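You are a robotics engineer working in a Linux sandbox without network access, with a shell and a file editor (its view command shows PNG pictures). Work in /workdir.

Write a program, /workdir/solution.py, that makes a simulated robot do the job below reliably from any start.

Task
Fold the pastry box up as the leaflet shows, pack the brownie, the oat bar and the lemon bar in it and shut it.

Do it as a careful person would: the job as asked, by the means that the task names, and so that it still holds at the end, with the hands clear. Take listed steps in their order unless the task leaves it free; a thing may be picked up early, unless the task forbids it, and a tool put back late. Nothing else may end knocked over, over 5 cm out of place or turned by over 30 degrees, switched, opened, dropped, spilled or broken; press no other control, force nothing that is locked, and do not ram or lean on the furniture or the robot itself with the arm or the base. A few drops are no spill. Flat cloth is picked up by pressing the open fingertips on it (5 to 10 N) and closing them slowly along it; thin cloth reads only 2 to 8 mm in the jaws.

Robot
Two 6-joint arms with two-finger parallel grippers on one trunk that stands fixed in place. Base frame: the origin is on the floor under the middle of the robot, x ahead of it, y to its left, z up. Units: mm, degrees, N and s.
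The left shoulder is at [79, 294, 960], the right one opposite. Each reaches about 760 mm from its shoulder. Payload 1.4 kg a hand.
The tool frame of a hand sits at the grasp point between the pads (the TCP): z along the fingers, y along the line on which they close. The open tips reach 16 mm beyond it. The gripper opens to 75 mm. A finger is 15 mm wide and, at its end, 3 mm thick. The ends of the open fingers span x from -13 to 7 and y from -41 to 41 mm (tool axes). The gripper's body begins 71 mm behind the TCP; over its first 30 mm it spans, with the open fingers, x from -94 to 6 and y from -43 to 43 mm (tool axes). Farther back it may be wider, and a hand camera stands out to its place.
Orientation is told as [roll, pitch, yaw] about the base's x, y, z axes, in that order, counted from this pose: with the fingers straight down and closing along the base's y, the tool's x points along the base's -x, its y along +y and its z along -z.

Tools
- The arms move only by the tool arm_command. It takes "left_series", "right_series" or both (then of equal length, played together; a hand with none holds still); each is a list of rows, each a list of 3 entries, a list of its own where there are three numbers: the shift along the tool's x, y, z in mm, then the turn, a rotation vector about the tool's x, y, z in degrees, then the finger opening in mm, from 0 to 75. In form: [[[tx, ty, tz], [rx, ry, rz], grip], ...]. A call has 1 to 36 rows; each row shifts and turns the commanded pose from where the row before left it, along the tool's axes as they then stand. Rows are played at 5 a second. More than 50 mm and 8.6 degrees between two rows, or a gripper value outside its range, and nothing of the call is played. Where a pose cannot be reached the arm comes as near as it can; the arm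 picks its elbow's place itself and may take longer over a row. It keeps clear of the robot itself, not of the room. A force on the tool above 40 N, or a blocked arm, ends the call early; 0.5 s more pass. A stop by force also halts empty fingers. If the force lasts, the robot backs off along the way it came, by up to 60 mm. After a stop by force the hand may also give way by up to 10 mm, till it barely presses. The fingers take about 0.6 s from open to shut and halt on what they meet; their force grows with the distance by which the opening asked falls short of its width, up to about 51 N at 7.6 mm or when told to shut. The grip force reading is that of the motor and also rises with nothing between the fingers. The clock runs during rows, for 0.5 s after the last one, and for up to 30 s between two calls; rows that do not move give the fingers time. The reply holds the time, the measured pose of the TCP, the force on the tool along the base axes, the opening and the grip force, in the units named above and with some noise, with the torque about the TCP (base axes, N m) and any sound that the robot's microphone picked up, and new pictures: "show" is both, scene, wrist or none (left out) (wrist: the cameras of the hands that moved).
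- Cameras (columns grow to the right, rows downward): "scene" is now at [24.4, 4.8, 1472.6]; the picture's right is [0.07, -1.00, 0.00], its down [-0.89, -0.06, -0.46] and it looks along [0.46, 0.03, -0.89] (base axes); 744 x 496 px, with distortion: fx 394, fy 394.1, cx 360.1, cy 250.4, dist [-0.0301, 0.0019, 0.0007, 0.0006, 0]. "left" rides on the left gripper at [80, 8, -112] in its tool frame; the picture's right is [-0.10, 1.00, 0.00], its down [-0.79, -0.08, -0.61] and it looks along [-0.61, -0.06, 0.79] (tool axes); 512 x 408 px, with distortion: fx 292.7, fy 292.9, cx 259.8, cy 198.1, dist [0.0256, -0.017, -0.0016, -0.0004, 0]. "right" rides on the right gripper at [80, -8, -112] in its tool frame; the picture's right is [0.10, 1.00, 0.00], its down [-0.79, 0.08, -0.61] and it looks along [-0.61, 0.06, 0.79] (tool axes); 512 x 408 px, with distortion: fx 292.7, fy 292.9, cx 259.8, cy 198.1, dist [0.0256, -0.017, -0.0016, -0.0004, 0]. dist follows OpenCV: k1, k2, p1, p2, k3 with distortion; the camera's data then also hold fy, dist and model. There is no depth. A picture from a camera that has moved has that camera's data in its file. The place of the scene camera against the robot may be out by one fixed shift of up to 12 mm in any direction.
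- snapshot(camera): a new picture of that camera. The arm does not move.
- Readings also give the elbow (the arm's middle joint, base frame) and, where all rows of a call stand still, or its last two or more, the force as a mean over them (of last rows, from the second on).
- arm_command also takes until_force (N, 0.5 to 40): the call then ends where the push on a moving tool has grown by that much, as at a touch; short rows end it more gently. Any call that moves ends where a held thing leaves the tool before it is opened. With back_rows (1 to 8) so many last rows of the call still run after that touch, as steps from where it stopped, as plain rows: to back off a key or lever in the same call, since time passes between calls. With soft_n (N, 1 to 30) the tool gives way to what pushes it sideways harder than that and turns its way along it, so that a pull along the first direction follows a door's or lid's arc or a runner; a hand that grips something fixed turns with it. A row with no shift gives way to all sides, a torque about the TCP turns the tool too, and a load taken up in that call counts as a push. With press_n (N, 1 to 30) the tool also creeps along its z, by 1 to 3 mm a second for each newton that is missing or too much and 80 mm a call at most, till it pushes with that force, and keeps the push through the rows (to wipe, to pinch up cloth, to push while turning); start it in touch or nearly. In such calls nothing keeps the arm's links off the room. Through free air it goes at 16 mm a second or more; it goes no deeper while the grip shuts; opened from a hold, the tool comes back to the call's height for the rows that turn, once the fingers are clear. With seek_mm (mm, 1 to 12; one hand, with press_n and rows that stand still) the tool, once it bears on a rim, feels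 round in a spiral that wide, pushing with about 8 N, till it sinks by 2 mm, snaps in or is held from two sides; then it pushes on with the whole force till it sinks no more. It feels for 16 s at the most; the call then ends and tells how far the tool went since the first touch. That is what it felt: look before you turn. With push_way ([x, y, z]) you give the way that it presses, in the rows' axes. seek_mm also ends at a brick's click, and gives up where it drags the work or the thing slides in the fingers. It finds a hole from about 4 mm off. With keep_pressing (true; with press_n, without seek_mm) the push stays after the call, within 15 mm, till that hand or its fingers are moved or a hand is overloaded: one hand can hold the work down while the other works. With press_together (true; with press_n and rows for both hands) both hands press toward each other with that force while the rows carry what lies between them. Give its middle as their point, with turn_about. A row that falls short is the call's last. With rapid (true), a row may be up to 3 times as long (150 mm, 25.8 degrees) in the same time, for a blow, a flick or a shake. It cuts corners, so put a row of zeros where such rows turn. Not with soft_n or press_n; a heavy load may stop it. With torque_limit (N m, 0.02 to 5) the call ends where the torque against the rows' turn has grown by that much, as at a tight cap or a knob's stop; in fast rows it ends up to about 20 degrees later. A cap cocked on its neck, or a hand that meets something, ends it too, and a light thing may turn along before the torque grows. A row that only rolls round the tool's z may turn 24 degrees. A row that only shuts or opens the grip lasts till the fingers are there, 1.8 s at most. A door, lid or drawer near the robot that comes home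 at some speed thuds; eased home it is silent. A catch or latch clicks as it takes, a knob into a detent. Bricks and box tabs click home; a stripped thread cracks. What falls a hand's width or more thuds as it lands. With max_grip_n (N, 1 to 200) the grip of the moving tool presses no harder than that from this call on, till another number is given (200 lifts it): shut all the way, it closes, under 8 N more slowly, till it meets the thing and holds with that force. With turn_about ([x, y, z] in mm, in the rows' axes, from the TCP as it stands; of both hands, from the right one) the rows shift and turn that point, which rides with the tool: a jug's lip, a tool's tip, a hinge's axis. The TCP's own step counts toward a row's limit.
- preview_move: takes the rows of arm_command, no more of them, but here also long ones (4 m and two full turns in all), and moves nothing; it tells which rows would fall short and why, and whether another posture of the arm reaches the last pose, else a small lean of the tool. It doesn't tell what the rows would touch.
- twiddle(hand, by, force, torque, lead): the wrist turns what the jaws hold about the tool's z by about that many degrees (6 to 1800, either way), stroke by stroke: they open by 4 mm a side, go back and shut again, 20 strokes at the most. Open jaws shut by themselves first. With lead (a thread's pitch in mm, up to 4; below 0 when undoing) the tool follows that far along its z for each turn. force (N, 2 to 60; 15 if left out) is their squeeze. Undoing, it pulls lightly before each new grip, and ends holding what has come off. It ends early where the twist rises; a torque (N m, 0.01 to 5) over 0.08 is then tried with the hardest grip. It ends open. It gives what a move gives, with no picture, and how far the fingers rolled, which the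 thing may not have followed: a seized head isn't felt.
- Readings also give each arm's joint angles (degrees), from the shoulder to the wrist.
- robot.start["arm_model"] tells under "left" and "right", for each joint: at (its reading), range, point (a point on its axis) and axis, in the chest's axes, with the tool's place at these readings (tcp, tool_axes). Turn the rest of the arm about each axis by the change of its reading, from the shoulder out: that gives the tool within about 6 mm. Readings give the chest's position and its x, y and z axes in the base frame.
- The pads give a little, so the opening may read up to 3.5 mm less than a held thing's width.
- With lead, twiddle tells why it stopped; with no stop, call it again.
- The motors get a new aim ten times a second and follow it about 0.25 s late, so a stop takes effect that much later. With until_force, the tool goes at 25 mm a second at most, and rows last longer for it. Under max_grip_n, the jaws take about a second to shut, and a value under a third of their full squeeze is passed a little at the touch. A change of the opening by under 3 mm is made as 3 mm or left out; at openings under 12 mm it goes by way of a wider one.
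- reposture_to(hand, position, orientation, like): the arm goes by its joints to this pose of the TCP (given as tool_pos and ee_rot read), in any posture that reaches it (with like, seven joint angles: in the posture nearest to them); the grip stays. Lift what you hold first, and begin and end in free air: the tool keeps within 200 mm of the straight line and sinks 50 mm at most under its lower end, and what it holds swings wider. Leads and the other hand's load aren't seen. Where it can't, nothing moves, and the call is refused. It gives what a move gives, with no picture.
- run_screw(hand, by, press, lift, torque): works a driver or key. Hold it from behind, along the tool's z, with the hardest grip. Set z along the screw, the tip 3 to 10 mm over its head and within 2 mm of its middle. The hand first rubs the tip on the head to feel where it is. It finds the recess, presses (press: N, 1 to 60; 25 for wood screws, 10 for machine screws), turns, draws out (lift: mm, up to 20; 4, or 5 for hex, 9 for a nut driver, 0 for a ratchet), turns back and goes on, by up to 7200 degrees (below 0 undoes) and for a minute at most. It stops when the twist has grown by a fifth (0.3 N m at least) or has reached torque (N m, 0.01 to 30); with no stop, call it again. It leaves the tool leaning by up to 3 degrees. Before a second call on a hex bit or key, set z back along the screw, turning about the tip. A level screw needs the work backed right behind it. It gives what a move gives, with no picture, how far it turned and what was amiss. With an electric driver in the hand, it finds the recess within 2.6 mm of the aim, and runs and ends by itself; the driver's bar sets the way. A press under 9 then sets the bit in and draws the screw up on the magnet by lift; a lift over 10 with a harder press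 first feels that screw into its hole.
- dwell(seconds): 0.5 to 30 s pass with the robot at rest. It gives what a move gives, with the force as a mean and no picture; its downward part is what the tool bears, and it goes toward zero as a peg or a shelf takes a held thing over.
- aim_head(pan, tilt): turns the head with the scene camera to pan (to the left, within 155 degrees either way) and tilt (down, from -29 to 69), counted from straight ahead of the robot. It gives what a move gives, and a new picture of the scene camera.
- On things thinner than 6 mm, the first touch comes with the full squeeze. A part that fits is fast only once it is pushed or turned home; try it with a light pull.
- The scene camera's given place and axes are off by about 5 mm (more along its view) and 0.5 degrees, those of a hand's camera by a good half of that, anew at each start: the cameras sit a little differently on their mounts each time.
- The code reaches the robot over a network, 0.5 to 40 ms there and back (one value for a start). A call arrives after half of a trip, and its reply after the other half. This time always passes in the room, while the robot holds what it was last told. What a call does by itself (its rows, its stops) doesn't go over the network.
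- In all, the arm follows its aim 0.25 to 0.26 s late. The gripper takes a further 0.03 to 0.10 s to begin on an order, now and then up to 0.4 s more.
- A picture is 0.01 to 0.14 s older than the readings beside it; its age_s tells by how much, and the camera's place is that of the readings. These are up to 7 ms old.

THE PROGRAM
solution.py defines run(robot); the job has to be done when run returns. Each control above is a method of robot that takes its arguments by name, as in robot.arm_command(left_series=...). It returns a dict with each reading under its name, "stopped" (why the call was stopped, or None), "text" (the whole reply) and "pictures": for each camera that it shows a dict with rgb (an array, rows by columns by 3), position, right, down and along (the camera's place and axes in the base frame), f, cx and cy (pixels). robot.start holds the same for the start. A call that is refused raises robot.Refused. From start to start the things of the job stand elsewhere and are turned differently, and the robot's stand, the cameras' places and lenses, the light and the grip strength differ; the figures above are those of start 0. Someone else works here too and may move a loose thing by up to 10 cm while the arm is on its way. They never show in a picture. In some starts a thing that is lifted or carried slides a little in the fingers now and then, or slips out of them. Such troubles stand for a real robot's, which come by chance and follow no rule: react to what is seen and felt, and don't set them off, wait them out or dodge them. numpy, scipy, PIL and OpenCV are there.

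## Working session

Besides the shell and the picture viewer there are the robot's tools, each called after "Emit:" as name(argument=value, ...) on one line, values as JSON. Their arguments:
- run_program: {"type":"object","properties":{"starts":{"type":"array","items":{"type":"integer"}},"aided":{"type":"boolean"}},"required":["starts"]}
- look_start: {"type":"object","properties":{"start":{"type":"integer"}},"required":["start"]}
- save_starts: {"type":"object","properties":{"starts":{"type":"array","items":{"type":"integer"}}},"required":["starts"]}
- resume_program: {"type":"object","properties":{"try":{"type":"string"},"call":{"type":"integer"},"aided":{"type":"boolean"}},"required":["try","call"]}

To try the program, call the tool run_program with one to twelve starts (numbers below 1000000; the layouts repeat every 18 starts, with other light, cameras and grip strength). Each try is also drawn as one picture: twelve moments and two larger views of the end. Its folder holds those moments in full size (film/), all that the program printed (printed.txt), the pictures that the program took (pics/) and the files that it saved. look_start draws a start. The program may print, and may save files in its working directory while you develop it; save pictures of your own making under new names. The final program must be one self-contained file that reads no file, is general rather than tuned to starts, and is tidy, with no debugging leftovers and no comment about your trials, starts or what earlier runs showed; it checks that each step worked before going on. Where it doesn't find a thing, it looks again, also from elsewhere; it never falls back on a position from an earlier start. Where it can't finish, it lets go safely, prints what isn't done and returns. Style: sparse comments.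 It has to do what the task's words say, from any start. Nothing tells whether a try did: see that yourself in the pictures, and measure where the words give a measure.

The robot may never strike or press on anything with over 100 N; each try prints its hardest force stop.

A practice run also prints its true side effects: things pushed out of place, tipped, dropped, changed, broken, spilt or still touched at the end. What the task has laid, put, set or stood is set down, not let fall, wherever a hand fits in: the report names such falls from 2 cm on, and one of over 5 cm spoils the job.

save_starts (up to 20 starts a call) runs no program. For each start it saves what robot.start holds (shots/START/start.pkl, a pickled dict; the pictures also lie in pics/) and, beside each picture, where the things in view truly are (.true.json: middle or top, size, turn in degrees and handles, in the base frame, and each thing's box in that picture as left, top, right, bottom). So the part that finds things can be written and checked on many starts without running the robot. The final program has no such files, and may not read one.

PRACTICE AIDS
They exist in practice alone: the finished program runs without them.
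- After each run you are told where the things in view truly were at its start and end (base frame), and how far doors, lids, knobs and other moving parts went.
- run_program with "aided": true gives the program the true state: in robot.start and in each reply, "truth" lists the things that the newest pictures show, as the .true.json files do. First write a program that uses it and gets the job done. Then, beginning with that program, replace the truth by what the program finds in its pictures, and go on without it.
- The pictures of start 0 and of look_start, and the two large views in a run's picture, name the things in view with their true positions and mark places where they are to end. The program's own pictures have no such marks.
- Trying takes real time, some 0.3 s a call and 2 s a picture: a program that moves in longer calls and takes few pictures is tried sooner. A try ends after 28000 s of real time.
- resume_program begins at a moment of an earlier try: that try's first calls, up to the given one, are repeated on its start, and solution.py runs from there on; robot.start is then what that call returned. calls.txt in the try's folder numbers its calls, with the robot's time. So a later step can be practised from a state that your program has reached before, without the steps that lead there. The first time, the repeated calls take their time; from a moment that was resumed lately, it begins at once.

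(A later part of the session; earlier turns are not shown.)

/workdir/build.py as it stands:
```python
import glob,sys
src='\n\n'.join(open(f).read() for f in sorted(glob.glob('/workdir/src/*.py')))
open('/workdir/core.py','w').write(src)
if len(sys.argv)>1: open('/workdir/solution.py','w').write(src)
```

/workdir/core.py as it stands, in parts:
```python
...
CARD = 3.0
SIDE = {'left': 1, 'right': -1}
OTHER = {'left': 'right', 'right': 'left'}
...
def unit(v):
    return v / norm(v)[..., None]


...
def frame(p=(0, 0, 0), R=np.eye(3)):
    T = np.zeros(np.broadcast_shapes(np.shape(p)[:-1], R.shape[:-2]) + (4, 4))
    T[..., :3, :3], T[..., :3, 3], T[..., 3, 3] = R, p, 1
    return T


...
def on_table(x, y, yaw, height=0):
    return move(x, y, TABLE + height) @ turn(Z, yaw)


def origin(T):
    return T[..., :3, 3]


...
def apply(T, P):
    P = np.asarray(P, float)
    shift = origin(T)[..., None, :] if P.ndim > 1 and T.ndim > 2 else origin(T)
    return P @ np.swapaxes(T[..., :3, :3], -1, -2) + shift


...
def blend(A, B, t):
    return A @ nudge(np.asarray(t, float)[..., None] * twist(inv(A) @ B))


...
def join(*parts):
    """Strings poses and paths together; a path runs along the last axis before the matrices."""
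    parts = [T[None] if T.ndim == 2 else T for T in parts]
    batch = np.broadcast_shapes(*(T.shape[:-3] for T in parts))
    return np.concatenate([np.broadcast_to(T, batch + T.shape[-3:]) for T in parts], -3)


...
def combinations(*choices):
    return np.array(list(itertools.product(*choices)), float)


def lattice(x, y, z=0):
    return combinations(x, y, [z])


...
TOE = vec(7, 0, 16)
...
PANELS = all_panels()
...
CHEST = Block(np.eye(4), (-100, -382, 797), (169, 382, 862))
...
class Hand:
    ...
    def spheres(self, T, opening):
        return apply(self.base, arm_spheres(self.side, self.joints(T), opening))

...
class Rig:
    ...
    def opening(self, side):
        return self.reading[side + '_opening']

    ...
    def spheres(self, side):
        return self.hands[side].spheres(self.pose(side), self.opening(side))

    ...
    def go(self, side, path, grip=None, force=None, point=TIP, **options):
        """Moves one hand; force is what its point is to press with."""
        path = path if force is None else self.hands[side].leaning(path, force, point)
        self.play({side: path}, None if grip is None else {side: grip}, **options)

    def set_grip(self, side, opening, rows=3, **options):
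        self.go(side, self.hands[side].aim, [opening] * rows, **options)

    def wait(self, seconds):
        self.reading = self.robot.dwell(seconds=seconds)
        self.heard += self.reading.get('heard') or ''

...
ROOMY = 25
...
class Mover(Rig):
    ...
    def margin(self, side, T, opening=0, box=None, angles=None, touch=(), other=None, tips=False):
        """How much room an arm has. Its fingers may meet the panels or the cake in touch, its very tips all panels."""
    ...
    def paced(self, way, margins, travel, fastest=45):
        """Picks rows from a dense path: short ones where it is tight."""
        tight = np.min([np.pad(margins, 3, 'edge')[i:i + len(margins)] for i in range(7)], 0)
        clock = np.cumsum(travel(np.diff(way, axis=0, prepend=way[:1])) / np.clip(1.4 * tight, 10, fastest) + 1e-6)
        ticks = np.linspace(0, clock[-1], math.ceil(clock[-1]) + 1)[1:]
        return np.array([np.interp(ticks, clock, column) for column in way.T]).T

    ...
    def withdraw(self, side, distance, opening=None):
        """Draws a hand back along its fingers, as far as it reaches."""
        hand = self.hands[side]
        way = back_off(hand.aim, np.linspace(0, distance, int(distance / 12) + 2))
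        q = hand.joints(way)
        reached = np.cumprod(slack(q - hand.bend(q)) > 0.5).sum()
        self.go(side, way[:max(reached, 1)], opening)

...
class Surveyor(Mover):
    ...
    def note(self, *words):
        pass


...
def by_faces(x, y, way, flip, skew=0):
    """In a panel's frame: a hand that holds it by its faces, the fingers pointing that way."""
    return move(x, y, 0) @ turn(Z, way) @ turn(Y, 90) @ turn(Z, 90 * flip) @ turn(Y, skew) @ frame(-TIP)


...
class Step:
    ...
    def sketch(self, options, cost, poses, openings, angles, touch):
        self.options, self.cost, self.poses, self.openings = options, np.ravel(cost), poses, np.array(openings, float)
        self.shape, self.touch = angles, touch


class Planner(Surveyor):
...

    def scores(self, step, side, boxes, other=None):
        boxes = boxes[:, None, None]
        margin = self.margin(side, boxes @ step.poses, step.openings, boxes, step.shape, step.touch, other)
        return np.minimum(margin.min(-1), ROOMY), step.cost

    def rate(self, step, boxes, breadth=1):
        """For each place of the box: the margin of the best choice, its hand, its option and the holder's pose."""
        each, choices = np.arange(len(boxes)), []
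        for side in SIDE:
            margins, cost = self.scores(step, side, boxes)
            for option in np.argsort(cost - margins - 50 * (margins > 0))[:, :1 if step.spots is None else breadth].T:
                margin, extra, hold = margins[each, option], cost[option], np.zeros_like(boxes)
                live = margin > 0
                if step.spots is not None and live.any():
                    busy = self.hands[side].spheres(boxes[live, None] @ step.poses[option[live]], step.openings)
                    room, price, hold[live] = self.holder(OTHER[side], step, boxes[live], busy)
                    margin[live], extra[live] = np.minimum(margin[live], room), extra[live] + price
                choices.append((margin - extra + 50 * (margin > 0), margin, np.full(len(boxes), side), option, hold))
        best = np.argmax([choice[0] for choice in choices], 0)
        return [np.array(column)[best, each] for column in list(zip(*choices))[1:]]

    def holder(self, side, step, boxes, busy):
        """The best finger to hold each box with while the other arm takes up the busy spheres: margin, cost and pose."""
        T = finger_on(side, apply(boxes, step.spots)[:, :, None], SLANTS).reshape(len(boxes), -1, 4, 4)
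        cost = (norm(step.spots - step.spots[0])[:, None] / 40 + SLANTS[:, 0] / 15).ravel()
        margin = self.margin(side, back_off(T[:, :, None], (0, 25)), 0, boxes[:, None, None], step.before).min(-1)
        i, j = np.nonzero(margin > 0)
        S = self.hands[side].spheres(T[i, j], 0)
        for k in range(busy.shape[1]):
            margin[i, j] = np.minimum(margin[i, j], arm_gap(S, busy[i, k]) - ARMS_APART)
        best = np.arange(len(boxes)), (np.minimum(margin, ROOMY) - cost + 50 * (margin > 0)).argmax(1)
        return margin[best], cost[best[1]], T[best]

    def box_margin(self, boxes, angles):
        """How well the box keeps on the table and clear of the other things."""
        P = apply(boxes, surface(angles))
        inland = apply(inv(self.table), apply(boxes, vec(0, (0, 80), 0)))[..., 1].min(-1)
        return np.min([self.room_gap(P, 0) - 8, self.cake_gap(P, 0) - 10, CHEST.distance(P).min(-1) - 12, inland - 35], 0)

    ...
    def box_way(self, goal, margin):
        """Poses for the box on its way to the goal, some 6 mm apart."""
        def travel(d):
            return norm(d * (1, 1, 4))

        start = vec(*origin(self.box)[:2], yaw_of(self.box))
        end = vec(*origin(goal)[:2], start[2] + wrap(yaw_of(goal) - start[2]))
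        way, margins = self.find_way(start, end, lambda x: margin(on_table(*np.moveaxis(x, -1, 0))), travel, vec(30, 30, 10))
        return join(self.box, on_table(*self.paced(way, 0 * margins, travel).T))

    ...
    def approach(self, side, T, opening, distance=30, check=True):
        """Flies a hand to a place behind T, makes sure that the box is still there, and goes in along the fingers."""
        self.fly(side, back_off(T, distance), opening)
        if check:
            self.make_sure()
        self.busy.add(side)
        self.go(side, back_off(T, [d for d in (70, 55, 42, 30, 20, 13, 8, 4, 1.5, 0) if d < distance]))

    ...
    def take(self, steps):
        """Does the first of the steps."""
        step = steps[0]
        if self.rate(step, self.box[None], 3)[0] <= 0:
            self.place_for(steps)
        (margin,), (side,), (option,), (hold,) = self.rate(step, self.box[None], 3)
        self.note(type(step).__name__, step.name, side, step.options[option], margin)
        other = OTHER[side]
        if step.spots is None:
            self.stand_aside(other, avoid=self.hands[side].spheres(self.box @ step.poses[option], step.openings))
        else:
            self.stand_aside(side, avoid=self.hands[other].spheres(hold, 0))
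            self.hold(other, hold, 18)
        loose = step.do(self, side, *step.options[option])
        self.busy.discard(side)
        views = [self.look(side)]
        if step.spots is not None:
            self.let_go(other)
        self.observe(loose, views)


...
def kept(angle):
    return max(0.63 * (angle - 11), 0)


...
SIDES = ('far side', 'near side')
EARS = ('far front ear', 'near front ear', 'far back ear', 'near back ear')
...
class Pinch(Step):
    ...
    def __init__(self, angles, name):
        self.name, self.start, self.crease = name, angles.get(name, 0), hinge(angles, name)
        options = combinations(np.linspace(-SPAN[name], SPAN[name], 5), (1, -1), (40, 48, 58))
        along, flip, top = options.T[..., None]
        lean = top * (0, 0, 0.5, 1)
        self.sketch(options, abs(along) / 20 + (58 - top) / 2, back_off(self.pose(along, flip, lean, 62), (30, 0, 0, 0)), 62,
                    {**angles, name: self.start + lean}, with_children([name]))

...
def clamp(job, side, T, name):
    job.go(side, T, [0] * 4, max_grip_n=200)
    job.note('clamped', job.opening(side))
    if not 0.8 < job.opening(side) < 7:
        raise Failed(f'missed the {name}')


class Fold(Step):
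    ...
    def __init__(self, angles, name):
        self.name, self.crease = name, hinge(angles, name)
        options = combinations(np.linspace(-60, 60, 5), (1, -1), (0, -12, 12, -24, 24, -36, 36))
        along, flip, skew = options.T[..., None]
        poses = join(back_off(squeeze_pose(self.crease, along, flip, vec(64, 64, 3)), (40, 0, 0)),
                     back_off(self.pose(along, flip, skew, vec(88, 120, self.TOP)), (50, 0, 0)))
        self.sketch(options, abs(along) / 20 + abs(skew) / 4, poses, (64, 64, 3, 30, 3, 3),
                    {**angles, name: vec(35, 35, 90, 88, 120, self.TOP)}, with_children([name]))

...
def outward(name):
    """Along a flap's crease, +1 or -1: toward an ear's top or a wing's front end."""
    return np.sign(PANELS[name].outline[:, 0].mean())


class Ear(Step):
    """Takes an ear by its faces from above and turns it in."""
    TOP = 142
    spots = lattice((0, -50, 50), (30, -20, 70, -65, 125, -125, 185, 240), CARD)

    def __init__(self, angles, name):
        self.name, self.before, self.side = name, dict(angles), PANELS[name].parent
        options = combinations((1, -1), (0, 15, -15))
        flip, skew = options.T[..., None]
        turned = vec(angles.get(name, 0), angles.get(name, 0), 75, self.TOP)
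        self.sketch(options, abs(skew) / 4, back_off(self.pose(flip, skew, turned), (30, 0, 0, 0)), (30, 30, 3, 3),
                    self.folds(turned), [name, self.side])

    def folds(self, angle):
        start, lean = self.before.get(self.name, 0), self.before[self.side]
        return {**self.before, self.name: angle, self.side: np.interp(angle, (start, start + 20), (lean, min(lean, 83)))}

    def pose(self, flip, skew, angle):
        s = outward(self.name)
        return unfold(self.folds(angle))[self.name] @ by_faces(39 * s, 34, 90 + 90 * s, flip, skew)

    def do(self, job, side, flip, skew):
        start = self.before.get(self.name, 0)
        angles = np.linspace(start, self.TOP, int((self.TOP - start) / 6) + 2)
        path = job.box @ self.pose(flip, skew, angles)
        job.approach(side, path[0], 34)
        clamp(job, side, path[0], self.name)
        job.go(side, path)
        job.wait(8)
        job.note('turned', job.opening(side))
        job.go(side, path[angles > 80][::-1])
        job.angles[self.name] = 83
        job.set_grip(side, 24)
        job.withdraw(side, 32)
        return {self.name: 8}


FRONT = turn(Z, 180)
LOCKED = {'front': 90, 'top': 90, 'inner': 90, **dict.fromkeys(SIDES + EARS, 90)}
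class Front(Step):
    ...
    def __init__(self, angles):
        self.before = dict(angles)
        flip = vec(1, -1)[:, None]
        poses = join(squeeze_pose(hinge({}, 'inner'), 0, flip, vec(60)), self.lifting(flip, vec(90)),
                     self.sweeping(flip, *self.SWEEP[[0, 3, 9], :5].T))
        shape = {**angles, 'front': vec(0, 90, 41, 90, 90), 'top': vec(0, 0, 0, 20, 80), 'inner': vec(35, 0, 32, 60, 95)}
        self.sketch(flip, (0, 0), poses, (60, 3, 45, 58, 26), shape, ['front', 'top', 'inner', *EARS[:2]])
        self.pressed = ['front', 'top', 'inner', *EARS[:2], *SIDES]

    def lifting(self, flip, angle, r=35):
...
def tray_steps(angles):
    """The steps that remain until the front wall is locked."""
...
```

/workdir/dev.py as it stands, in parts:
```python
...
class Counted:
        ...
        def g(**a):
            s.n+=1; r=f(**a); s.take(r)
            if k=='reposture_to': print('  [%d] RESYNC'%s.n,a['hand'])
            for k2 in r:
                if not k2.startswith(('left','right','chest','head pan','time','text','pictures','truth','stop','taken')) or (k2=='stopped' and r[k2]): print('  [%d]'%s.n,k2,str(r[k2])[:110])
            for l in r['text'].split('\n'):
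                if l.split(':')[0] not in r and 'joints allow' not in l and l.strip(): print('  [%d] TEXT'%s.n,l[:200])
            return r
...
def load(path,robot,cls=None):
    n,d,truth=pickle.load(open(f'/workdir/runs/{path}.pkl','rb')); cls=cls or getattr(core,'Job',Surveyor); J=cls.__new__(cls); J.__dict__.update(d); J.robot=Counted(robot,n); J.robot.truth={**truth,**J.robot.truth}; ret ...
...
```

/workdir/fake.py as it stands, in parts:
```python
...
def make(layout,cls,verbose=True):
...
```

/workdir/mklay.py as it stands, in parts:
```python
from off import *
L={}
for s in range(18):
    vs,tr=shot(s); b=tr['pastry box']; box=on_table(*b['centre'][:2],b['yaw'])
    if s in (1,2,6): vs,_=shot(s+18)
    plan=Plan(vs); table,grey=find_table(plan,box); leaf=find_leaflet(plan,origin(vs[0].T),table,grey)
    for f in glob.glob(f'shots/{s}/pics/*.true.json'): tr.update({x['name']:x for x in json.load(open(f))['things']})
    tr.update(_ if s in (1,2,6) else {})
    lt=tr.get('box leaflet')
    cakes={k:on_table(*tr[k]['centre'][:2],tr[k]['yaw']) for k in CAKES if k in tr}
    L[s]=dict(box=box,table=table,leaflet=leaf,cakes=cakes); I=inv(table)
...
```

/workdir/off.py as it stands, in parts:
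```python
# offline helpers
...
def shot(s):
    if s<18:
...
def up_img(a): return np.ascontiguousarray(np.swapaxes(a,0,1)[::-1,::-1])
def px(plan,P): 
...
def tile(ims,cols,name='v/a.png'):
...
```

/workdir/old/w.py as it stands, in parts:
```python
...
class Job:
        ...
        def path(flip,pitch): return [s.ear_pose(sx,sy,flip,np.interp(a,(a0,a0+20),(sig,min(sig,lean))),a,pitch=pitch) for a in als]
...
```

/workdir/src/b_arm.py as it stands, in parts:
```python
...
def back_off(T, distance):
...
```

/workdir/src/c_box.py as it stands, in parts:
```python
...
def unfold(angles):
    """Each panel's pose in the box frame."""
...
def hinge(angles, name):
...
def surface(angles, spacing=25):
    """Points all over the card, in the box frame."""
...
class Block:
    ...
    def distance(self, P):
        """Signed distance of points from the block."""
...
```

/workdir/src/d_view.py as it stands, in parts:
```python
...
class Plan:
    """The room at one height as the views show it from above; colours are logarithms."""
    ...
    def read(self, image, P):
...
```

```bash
        job.go(side, job.box @ self.lifting(flip, np.linspace(90, 45, 9)))
        job.angles.update(front=41, top=0, inner=32)
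        job.set_grip(side, 40)
        job.withdraw(side, 35)


def tray_steps(angles):
    """The steps that remain until the front wall is locked."""
    angles, steps = dict(angles), []
    for name in SIDES:
        if angles.get(name, 0) < 25:
            steps.append(Pinch(angles, name))
        if angles.get(name, 0) < 72:
            steps.append(Fold(angles, name))
            angles[name] = 84
    if angles.get('inner', 0) < 25 and angles.get('front', 0) < 20:
        steps.append(Pinch(angles, 'inner'))
        angles['inner'] = 33
    for name in EARS:
        if angles.get(name, 0) < 65:
            steps.append(Ear(angles, name))
            angles[name] = 83
    return steps + [Front(angles)] if angles['inner'] != 90 else steps
E
python3 - <<'E'
def sub(f,a,b,n=1):
    s=open(f).read(); assert a in s,(f,a[:60]); open(f,'w').write(s.replace(a,b,n))
sub('/workdir/src/h_plan.py','''        flat = flat[abs(card_distance_down(flat, self.angles) - CARD) < 0.5]
''','''        eye = vec(0, 50, 1e5)
        flat = flat[abs(card_distance(eye, unit(flat - eye), self.angles) - norm(flat - eye)) < 0.5]
''')
sub('/workdir/src/i_tray.py',"[6, 3] * (len(keys) // 2) + [6] * (len(keys) % 2 - 1) if 0 else 8","8")
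E
cat > fake.py <<'E'
# kinematic stand-in for the robot: checks planning and reach on all layouts
import sys,pickle,time,core
from core import *
import dev
from dev import fmt
class Fake:
    class Refused(Exception): pass
    def __init__(s):
        s.start=pickle.load(open('/workdir/shots/0/start.pkl','rb')); s.r=dict(s.start); s.T={k:read_pose(s.start,k) for k in SIDE}; s.n=0; s.rows=0; s.put('left',tip_at(vec(250,380,950),15)); s.put('right',tip_at(vec(200,-170,950),43)); s.start=dict(s.r)
    def put(s,k,T):
        s.T[k]=T; s.r[k+'_tool_pos']=origin(T); s.r[k+'_ee_rot']=Rotation.from_matrix((T@DOWN)[:3,:3]).as_euler('xyz',degrees=True); s.r['stopped']=None
    def arm_command(s,**a):
        s.n+=1
        for k in SIDE:
            for t,r,g in a.get(k+'_series',[]):
                s.put(k,s.T[k]@nudge(np.r_[t,r])); s.r[k+'_opening']=max(g,2.5); s.r[k+'_gripper_force']=10; s.rows+=1
                sl=slack(joints_for(k,s.T[k]))
                if sl<0: print('   !! limit',k,round(sl,1),joints_for(k,s.T[k]))
        s.r['heard']='click, click'; return dict(s.r)
    def dwell(s,seconds): s.n+=1; return dict(s.r)
def make(layout,cls,verbose=True):
    L=pickle.load(open('/workdir/layouts.pkl','rb'))[layout]
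    class F(cls):
        def observe(s,loose=None,views=()): s.clear_view(apply(s.box,surface(s.angles,60)))
        def make_sure(s): pass
        def look(s,c): return None
        def note(s,*w):
            if verbose and w[0] not in ('pinched','squeezed','clamped','turned','pressed'): print(' ',*map(fmt,w),flush=True)
    J=F(Fake()); J.box,J.table,J.leaflet,J.cakes=L['box'],L['table'],L['leaflet'],dict(L['cakes']); J.blocks=furniture(J.table)+[leaflet_block(J.leaflet)]; J.eye=frame((24,5,1472))
    for h in J.hands.values(): h.lens=np.eye(4)
    return J
E
cat > t2.py <<'E'
from fake import *
for lay in map(int,sys.argv[1:]):
    J=make(lay,Planner); t=time.time(); print('layout',lay,fmt(J.box))
    try:
        J.place_for(tray_steps({}))
        for _ in range(20):
            steps=tray_steps(J.angles)
            if not steps: break
            J.take(steps)
    except Failed as e: print('FAILED',e)
    print('time',round(time.time()-t),'calls',J.robot.n,'rows',J.robot.rows)
E
python3 build.py && python3 t2.py 15 0
```

```text
layout 15 (379.0 -87.0 0 y9.0)
  place 5 10 12.3 6 (413.1 -1.8 0 y36.9)
  slide 16 (413.1 -1.8 0 y36.9) 15.0Traceback (most recent call last):
  File "/workdir/t2.py", line 5, in <module>
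    J.place_for(tray_steps({}))
    ~~~~~~~~~~~^^^^^^^^^^^^^^^^
  File "/workdir/core.py", line 1529, in place_for
    self.slide(goal)
    ~~~~~~~~~~^^^^^^
  File "/workdir/core.py", line 1494, in slide
    path = blend(path[:-1, None], path[1:, None], (0.5, 1)).reshape(-1, 4, 4)
           ~~~~~^^^^^^^^^^^^^^^^^^^^^^^^^^^^^^^^^^^^^^^^^^^
  File "/workdir/core.py", line 109, in blend
    return A @ nudge(np.asarray(t, float)[..., None] * twist(inv(A) @ B))
                                                       ~~~~~^^^^^^^^^^^^
  File "/workdir/core.py", line 105, in twist
    return np.concatenate([origin(T), rotvec(T)], -1)
                                      ~~~~~~^^^
  File "/workdir/core.py", line 97, in rotvec
    return Rotation.from_matrix(T[..., :3, :3]).as_rotvec(degrees=True)
           ~~~~~~~~~~~~~~~~~~~~^^^^^^^^^^^^^^^^
  File "scipy/spatial/transform/_rotation.pyx", line 1128, in scipy.spatial.transform._rotation.Rotation.from_matrix
ValueError: Expected `matrix` to have shape (3, 3) or (N, 3, 3), got (15, 1, 3, 3)
```

```bash
cd /workdir && cat > ed.py <<'E'
def sub(f,a,b,n=1):
    f='/workdir/src/'+{'a':'a_math','b':'b_arm','c':'c_box','d':'d_view','e':'e_find','f':'f_rig','g':'g_survey','h':'h_plan','i':'i_tray','j':'j_lid','k':'k_pack','l':'l_run'}.get(f,f)+'.py'
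    s=open(f).read(); assert a in s,(f,a[:70]); open(f,'w').write(s.replace(a,b,n))
def between(f,a,b,new):
    f='/workdir/src/'+{'a':'a_math','b':'b_arm','c':'c_box','d':'d_view','e':'e_find','f':'f_rig','g':'g_survey','h':'h_plan','i':'i_tray','j':'j_lid','k':'k_pack','l':'l_run'}.get(f,f)+'.py'
    s=open(f).read(); i=s.index(a); j=s.index(b,i) if b else len(s); open(f,'w').write(s[:i]+new+s[j:])
E
python3 - <<'E'
from ed import *
sub('h','''            path = blend(path[:-1, None], path[1:, None], (0.5, 1)).reshape(-1, 4, 4)
            way = unit(np.gradient(origin(join(paths[side][0], path) @ frame(TOE)), axis=0)[1:] + 1e-9)
''','''            way = unit(np.gradient(apply(path, TOE), axis=0) + 1e-9)
''')
sub('h',"self.paced(way, 0 * margins, travel)","self.paced(way, margins, travel, 5)")
sub('h',"some 6 mm apart","5 mm apart")
E
python3 build.py; cat > t3.py <<'E'
from fake import *
J=make(int(sys.argv[1]),Planner)
if len(sys.argv)>2: J.box=on_table(*map(float,sys.argv[2:5]))
print(J.box_margin(J.box[None],{}))
for st in tray_steps({}):
    t=time.time(); m,side,o,h=J.rate(st,J.box[None],3); print(type(st).__name__,st.name,m,side,st.options[o],round(time.time()-t,2))
    if m<8:
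        for side in SIDE:
            M=J.margin(side,J.box@st.poses,st.openings,J.box,st.shape,st.touch); i=np.argsort(-M.min(1))[:2]; print('    ',side,st.options[i].tolist(),M[i].round().tolist())
E
python3 t3.py 15
```

```text
[9.8]
Pinch far side [25.] ['right'] [[ 0. -1. 58.]] 0.01
Fold far side [25.] ['right'] [[0. 1. 0.]] 0.01
Pinch near side [-31.6] ['right'] [[-60.  -1.  48.]] 0.01
     left [[60.0, 1.0, 40.0], [60.0, 1.0, 48.0]] [[20.0, -51.0, 14.0, 10.0], [20.0, -51.0, 14.0, -104.0]]
     right [[-60.0, -1.0, 40.0], [-60.0, -1.0, 48.0]] [[30.0, -32.0, 33.0, 35.0], [30.0, -32.0, 34.0, 10.0]]
Fold near side [-40.9] ['left'] [[  0.   1. -36.]] 0.01
     left [[0.0, 1.0, -36.0], [30.0, 1.0, -36.0]] [[48.0, -41.0, 19.0, 106.0, 8.0, -31.0], [39.0, -46.0, 14.0, 98.0, 51.0, -43.0]]
     right [[-60.0, 1.0, 36.0], [30.0, 1.0, 24.0]] [[37.0, -31.0, 29.0, 116.0, 19.0, -81.0], [-20.0, -46.0, -10.0, 38.0, 28.0, -90.0]]
Pinch inner [25.] ['right'] [[20.  1. 58.]] 0.01
Ear far front ear [25.] ['right'] [[1. 0.]] 0.04
Ear near front ear [25.] ['right'] [[1. 0.]] 0.06
Ear far back ear [17.9] ['left'] [[ -1. -15.]] 0.05
Ear near back ear [-0.9] ['right'] [[-1.  0.]] 0.04
     left [[-1.0, 15.0], [-1.0, 0.0]] [[-149.0, -151.0, 102.0, 31.0], [-168.0, -166.0, 66.0, 79.0]]
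     right [[-1.0, 0.0], [-1.0, 15.0]] [[55.0, 44.0, 62.0, 78.0], [39.0, 34.0, 67.0, 113.0]]
Front front [23.8] ['right'] [[1.]] 0.01
```

```bash
cd /workdir && cat > t4.py <<'E'
from off import *
L=pickle.load(open('layouts.pkl','rb')); ims=[]
for s in (15,19,20,24):
    vs,tr=shot(s); l=L[s%18]; plan=Plan(vs); im=up_img((np.exp(plan.shade[...,0])*1.6*plan.seen).clip(0,255).astype(np.uint8)); im=cv2.cvtColor(im,cv2.COLOR_GRAY2BGR)
    im=cv2.resize(im,None,fx=2,fy=2)
    cv2.polylines(im,[2*px(plan,apply(l['table'],[(-550,0,0),(550,0,0),(550,700,0),(-550,700,0)]))],True,(0,0,255))
    cv2.polylines(im,[2*px(plan,apply(l['leaflet'],[(-210,0,0),(210,0,0)]))],True,(0,255,0))
    ims.append(im[60:700,200:980] if s>15 and s!=19 else im[100:740,250:1030])
tile(ims,2)
E
python3 t4.py
```

```text
(no output)
```

View /workdir/v/a.png

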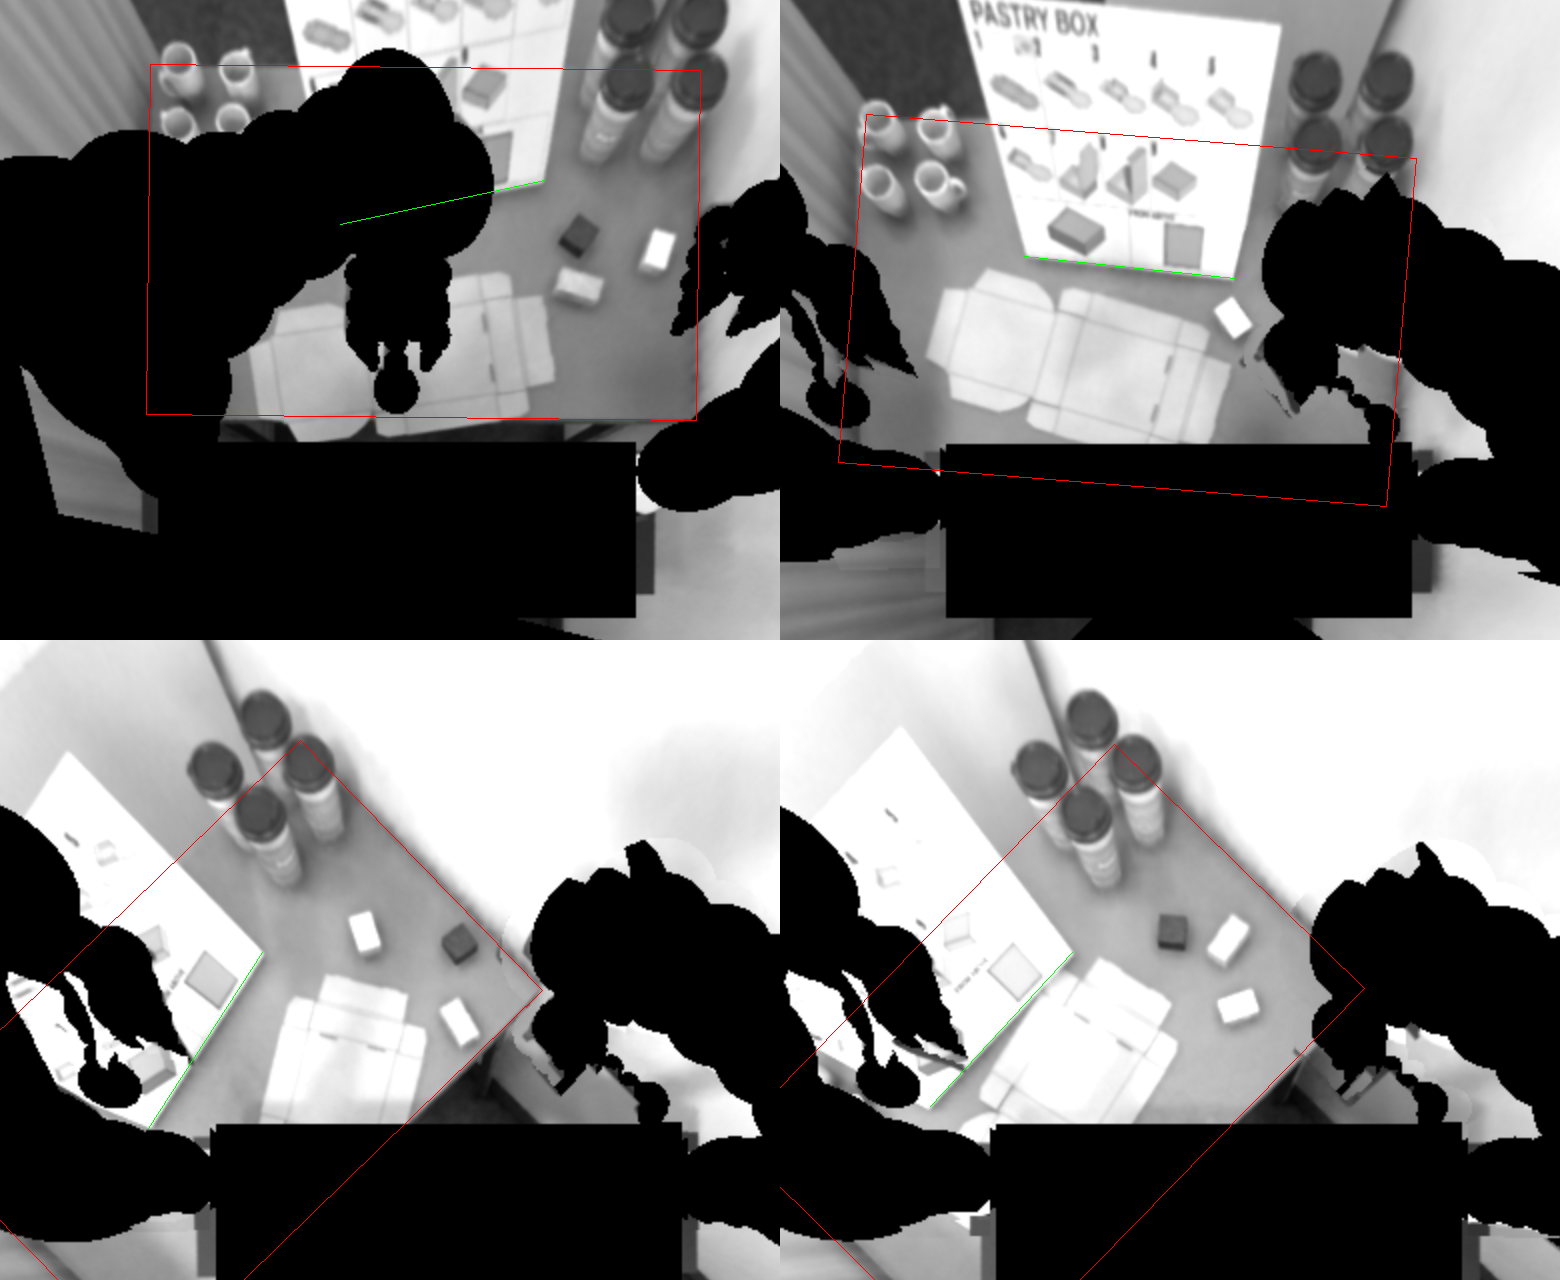

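```bash
cd /workdir && cat > t5.py <<'E'
from fake import *
for lay in map(int,sys.argv[1:]):
    J=make(lay,Planner); rng=np.random.default_rng(1); x=rng.uniform((230,-200,-25),(560,260,85),(5000,3)); B=on_table(*x.T)
    ok=J.box_margin(B,{})>0; x,B=x[ok][:400],B[ok][:400]; print('layout',lay,'free',ok.sum()); M=[]
    for st in tray_steps({}):
        t=time.time(); m=np.concatenate([J.rate(st,B[i:i+50])[0] for i in range(0,len(B),50)]); M.append(m); g=m>8
        print('  %-5s %-15s %3d'%(type(st).__name__,st.name,g.sum()),g.any() and (np.percentile(x[g],[5,50,95],axis=0).T.round().astype(int).tolist()),round(time.time()-t,1))
    M=np.array(M)
    for name,idx in (('sides',[0,1,2,3]),('ears+front',[5,6,7,8,9]),('all',range(10))):
        m=M[list(idx)].min(0); print('  ',name,(m>8).sum(),m.max().round(),x[m.argmax()].round())
E
python3 t5.py 2 0 15
```

```text
layout 2 free 118
  Pinch far side        118 [[234, 273, 319], [176, 227, 254], [30, 58, 80]] 0.3
  Fold  far side        100 [[243, 277, 319], [191, 231, 254], [35, 59, 80]] 1.1
  Pinch near side        46 [[269, 302, 324], [200, 233, 254], [45, 70, 82]] 0.4
  Fold  near side        15 [[280, 312, 328], [197, 217, 257], [71, 76, 84]] 1.8
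  Pinch inner           107 [[232, 272, 317], [189, 231, 254], [34, 59, 81]] 0.5
  Ear   far front ear     0 False 0.1
  Ear   near front ear   24 [[258, 298, 327], [210, 242, 254], [35, 42, 72]] 1.8
  Ear   far back ear     75 [[237, 281, 320], [176, 230, 254], [29, 45, 74]] 0.4
  Ear   near back ear     0 False 0.1
  Front front             3 [[312, 314, 324], [201, 236, 255], [79, 81, 84]] 0.2
   sides 15 14.0 [317. 207.  77.]
   ears+front 0 -105.0 [234. 175.  15.]
   all 0 -105.0 [274. 240.  34.]
layout 0 free 656
  Pinch far side        391 [[237, 280, 341], [13, 131, 240], [-10, 40, 79]] 1.1
  Fold  far side        298 [[249, 291, 351], [12, 140, 245], [4, 46, 79]] 4.5
  Pinch near side       113 [[271, 320, 361], [102, 173, 247], [27, 63, 83]] 1.4
  Fold  near side        57 [[267, 317, 348], [95, 151, 216], [57, 76, 84]] 6.8
  Pinch inner           287 [[237, 280, 343], [64, 157, 248], [19, 48, 80]] 1.9
  Ear   far front ear    98 [[239, 275, 309], [-14, 51, 145], [-21, 4, 22]] 2.2
  Ear   near front ear   89 [[275, 324, 362], [13, 170, 249], [19, 36, 77]] 5.6
  Ear   far back ear    266 [[240, 284, 353], [16, 140, 243], [-1, 33, 62]] 3.2
  Ear   near back ear     1 [[329, 329, 329], [21, 21, 21], [-10, -10, -10]] 0.5
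  Front front             0 False 0.9
   sides 56 16.0 [346. 116.  80.]
   ears+front 0 -39.0 [305.  99.   1.]
   all 0 -63.0 [314.  74.  12.]
layout 15 free 1127
  Pinch far side        291 [[313, 382, 436], [-137, 17, 205], [-21, 27, 80]] 1.0
  Fold  far side        305 [[314, 385, 437], [-119, 14, 202], [-21, 25, 80]] 3.6
  Pinch near side       170 [[371, 413, 459], [-94, 52, 215], [5, 51, 82]] 1.3
  Fold  near side        82 [[373, 410, 459], [-29, 67, 237], [32, 63, 83]] 5.4
  Pinch inner           186 [[322, 378, 460], [-127, -18, 106], [-22, 5, 41]] 1.0
  Ear   far front ear   146 [[306, 351, 431], [-157, -22, 101], [-24, -8, 16]] 3.1
  Ear   near front ear  247 [[339, 402, 482], [-101, -2, 167], [-1, 32, 72]] 6.5
  Ear   far back ear    202 [[313, 382, 459], [-87, 50, 192], [-17, 17, 64]] 3.5
  Ear   near back ear   128 [[321, 422, 483], [-83, 48, 123], [-24, -7, 53]] 5.2
  Front front           146 [[320, 370, 441], [-145, -22, 83], [-21, -3, 36]] 1.5
   sides 72 16.0 [399. 164.  85.]
   ears+front 1 15.0 [395.   9.   2.]
   all 0 -23.0 [388. -67.  22.]
```

```bash
cd /workdir && python3 - <<'E'
from ed import *
between('i','class Ear(Step)','FRONT = turn','''class Ear(Step):
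    """Takes an ear by its faces from above and turns it in, in two strokes if the wrist can't do it in one."""
    spots = lattice((0, -50, 50), (30, -20, 70, -65, 125, -125, 185, 240), CARD)

    def __init__(self, angles, name):
        self.name, self.before, self.side = name, dict(angles), PANELS[name].parent
        self.start, self.after = angles.get(name, 0), {**angles, name: 83}
        options = combinations((1, -1), (0, 12, -12, 24, -24), (142, 130) if self.start > 20 else (142, 130, 110, 90, 70), (0, 14))
        flip, skew, top, lead = options.T[..., None]
        turned = self.start + lead + (top - self.start - lead) * (0, 0, 0.5, 1)
        self.sketch(options, abs(skew) / 4 + (142 - top) / 4 + 6 * (top < 130) + lead / 3,
                    back_off(self.pose(flip, skew, turned), (30, 0, 0, 0)), (34, 34, 3, 3), self.folds(turned), [name, self.side])

    def folds(self, angle):
        lean = self.before[self.side]
        return {**self.before, self.name: angle, self.side: np.interp(angle - self.start, (0, 20), (lean, min(lean, 83)))}

    def pose(self, flip, skew, angle):
        s = outward(self.name)
        return unfold(self.folds(angle))[self.name] @ by_faces(39 * s, 34, 90 + 90 * s, flip, skew)

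    def do(self, job, side, flip, skew, top, lead):
        angles = np.linspace(self.start + lead, top, int((top - self.start) / 6) + 2)
        path = job.box @ self.pose(flip, skew, angles)
        job.approach(side, path[0], 36)
        clamp(job, side, path[0], self.name)
        job.go(side, path)
        job.wait(8)
        job.note('turned', job.opening(side))
        job.angles[self.name] = max(kept(top), self.start)
        job.go(side, path[angles > kept(top) - 4][::-1])
        job.set_grip(side, 24)
        job.withdraw(side, 32)
        return {self.name: 8}


''')
sub('i',"        self.name, self.start, self.crease = name, angles.get(name, 0), hinge(angles, name)\n","        self.name, self.start, self.crease = name, angles.get(name, 0), hinge(angles, name)\n        self.after = {**angles, name: 65}\n")
sub('i',"        self.name, self.crease = name, hinge(angles, name)\n","        self.name, self.crease, self.after = name, hinge(angles, name), {**angles, name: 90}\n")
sub('i',"        self.before = dict(angles)\n","        self.before = self.after = dict(angles)\n")
sub('i',"        self.pressed = ['front', 'top', 'inner', *EARS[:2], *SIDES]\n","")
between('h','    def scores(','    def holder(','''    def rate(self, step, boxes, breadth=1):
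        """For each place of the box: the margin of the best choice, its cost, hand and option, and the holder's pose."""
        each, choices, places = np.arange(len(boxes)), [], boxes[:, None, None]
        room = np.minimum(CHEST.distance(apply(boxes, surface(step.after))).min(-1) - 4, ROOMY)
        for side in SIDE:
            margins = self.margin(side, places @ step.poses, step.openings, places, step.shape, step.touch).min(-1)
            margins = np.minimum(margins, room[:, None])
            for option in np.argsort(step.cost - margins - 50 * (margins > 0))[:, :1 if step.spots is None else breadth].T:
                margin, cost, hold = margins[each, option], step.cost[option], np.zeros_like(boxes)
                live = margin > 0
                if step.spots is not None and live.any():
                    busy = self.hands[side].spheres(boxes[live, None] @ step.poses[option[live]], step.openings)
                    gap, price, hold[live] = self.holder(OTHER[side], step, boxes[live], busy)
                    margin[live], cost[live] = np.minimum(margin[live], gap), cost[live] + price
                choices.append((margin, cost, np.full(len(boxes), side), option, hold))
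        best = np.argmax([margin - cost + 50 * (margin > 0) for margin, cost, *_ in choices], 0)
        return [np.array(column)[best, each] for column in zip(*choices)]

''')
sub('h',"(margin,), (side,), (option,), (hold,) =","(margin,), _, (side,), (option,), (hold,) =")
E
python3 build.py; sed -i 's/J=make(lay,Planner);/J=make(lay,Planner); J.cakes={};/; s/(230,-200,-25),(560,260,85)/(290,-160,-25),(500,240,85)/; s/\[:400\]/[:250]/g' t5.py; sed -i 's/m,side,o,h=/m,c,side,o,h=/; s/^if len/J.cakes={}\nif len/' t3.py; python3 t5.py 2 0 11
```

```text
layout 2 free 1150
  Pinch far side        242 [[299, 354, 452], [28, 113, 222], [3, 47, 81]] 0.5
  Fold  far side        243 [[302, 357, 460], [28, 115, 225], [4, 48, 81]] 2.0
  Pinch near side        85 [[348, 413, 485], [102, 162, 225], [28, 65, 82]] 0.8
  Fold  near side        55 [[347, 405, 475], [109, 162, 221], [55, 71, 83]] 3.4
  Pinch inner            19 [[328, 347, 360], [95, 162, 223], [20, 37, 82]] 0.7
  Ear   far front ear    93 [[323, 372, 444], [37, 125, 216], [6, 62, 82]] 2.9
  Ear   near front ear  141 [[328, 378, 459], [27, 117, 217], [10, 43, 80]] 7.9
  Ear   far back ear    167 [[327, 381, 470], [28, 115, 218], [3, 47, 81]] 4.1
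  Ear   near back ear    69 [[355, 405, 477], [43, 128, 221], [-4, 49, 81]] 6.7
  Front front             0 False 0.1
   sides 50 16.0 [379. 148.  85.]
   ears+front 0 -3.0 [331. 205.  82.]
   all 0 -3.0 [331. 205.  82.]
layout 0 free 2267
  Pinch far side        207 [[302, 366, 456], [-98, 29, 169], [0, 44, 79]] 0.5
  Fold  far side        216 [[304, 368, 461], [-102, 28, 173], [1, 44, 80]] 2.0
  Pinch near side        66 [[360, 402, 466], [10, 80, 162], [15, 42, 75]] 0.8
  Fold  near side        34 [[363, 411, 471], [12, 72, 130], [39, 58, 83]] 3.0
  Pinch inner            40 [[324, 366, 442], [-49, 32, 191], [15, 32, 54]] 0.6
  Ear   far front ear    90 [[312, 365, 425], [-96, 28, 131], [-9, 24, 82]] 2.9
  Ear   near front ear  191 [[324, 398, 482], [-108, 10, 141], [4, 39, 80]] 8.3
  Ear   far back ear    196 [[324, 398, 486], [-108, 15, 140], [4, 39, 81]] 6.7
  Ear   near back ear    85 [[367, 417, 478], [-108, -4, 127], [9, 38, 82]] 8.5
  Front front            11 [[322, 361, 378], [-68, -22, 96], [7, 38, 55]] 0.3
   sides 30 14.0 [406. 113.  61.]
   ears+front 1 17.0 [367.  19.  15.]
   all 0 -22.0 [353.  56.  23.]
layout 11 free 1483
  Pinch far side        208 [[300, 371, 472], [-32, 61, 197], [10, 47, 80]] 0.5
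  Fold  far side        214 [[302, 375, 474], [-49, 57, 194], [10, 47, 81]] 1.7
  Pinch near side        35 [[361, 417, 497], [63, 110, 165], [37, 51, 76]] 0.7
  Fold  near side        22 [[358, 414, 496], [64, 103, 144], [44, 62, 84]] 3.0
  Pinch inner            24 [[340, 361, 433], [0, 68, 209], [21, 35, 47]] 0.6
  Ear   far front ear    88 [[324, 367, 444], [-25, 54, 159], [5, 44, 82]] 2.5
  Ear   near front ear  190 [[333, 407, 489], [-75, 28, 149], [9, 42, 80]] 8.2
  Ear   far back ear    198 [[334, 407, 490], [-75, 31, 147], [10, 43, 82]] 6.0
  Ear   near back ear    86 [[374, 420, 490], [-82, 13, 150], [13, 39, 68]] 9.2
  Front front             0 False 0.1
   sides 18 16.0 [346. 110.  84.]
   ears+front 0 -4.0 [376.  48.  16.]
   all 0 -30.0 [328. 185.  75.]
```

```bash
cd /workdir
for p in "2 385 75 25" "2 370 110 35" "11 390 50 25"; do echo $p; python3 t3.py $p | grep -A2 -E "^Front|^Pinch inner|near back"; done
```

```text
2 385 75 25
Pinch inner [-14.3] ['right'] [[20.  1. 48.]] 0.01
     left [[20.0, -1.0, 58.0], [20.0, -1.0, 40.0]] [[-171.0, -163.0, -5.0, -33.0], [-171.0, -163.0, -0.0, -30.0]]
     right [[20.0, 1.0, 40.0], [20.0, 1.0, 48.0]] [[-14.0, -13.0, 16.0, 43.0], [-14.0, -13.0, 22.0, 14.0]]
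--
Ear near back ear [25.] ['left'] [[  1. -12.  70.  14.]] 0.1
Front front [-160.4] ['right'] [[1.]] 0.01
     left [[-1.0], [1.0]] [[-146.0, 20.0, -242.0, -207.0, 22.0], [-209.0, 26.0, -242.0, -208.0, 29.0]]
     right [[1.0], [-1.0]] [[-12.0, 6.0, -20.0, 26.0, -160.0], [-245.0, -208.0, -248.0, -238.0, -205.0]]
2 370 110 35
Pinch inner [-9.5] ['right'] [[20.  1. 40.]] 0.01
     left [[20.0, -1.0, 58.0], [20.0, -1.0, 40.0]] [[-136.0, -128.0, -5.0, -33.0], [-136.0, -128.0, -0.0, -30.0]]
     right [[20.0, 1.0, 40.0], [20.0, 1.0, 48.0]] [[22.0, 23.0, 36.0, -9.0], [22.0, 23.0, 31.0, -125.0]]
--
Ear near back ear [-4.] ['left'] [[  1. -12.  90.  14.]] 0.02
     left [[1.0, -12.0, 90.0, 14.0], [1.0, -12.0, 70.0, 14.0]] [[-1.0, -4.0, 22.0, 10.0], [-1.0, -4.0, 25.0, 18.0]]
     right [[-1.0, -12.0, 130.0, 14.0], [-1.0, -12.0, 110.0, 14.0]] [[-8.0, -32.0, -5.0, -3.0], [-8.0, -32.0, 8.0, -7.0]]
Front front [-194.3] ['left'] [[-1.]] 0.01
     left [[-1.0], [1.0]] [[-9.0, 39.0, -194.0, -160.0, 40.0], [-153.0, 54.0, -195.0, -160.0, 40.0]]
     right [[1.0], [-1.0]] [[-118.0, -152.0, 12.0, 60.0, -216.0], [-241.0, -228.0, -233.0, -248.0, -224.0]]
11 390 50 25
Pinch inner [25.] ['right'] [[10.  1. 48.]] 0.01
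Ear far front ear [-161.2] ['right'] [[  1. -24. 142.  14.]] 0.01
     left [[1.0, 0.0, 70.0, 14.0], [1.0, 0.0, 70.0, 0.0]] [[-170.0, -156.0, -167.0, -178.0], [-162.0, -149.0, -165.0, -178.0]]
--
Ear near back ear [16.1] ['left'] [[ 1.  0. 90.  0.]] 0.12
Front front [-139.9] ['right'] [[1.]] 0.01
     left [[-1.0], [1.0]] [[-189.0, 25.0, -286.0, -251.0, 27.0], [-250.0, -121.0, -287.0, -251.0, -99.0]]
     right [[1.0], [-1.0]] [[37.0, 30.0, 79.0, 97.0, -140.0], [-248.0, -218.0, -239.0, -248.0, -214.0]]
```

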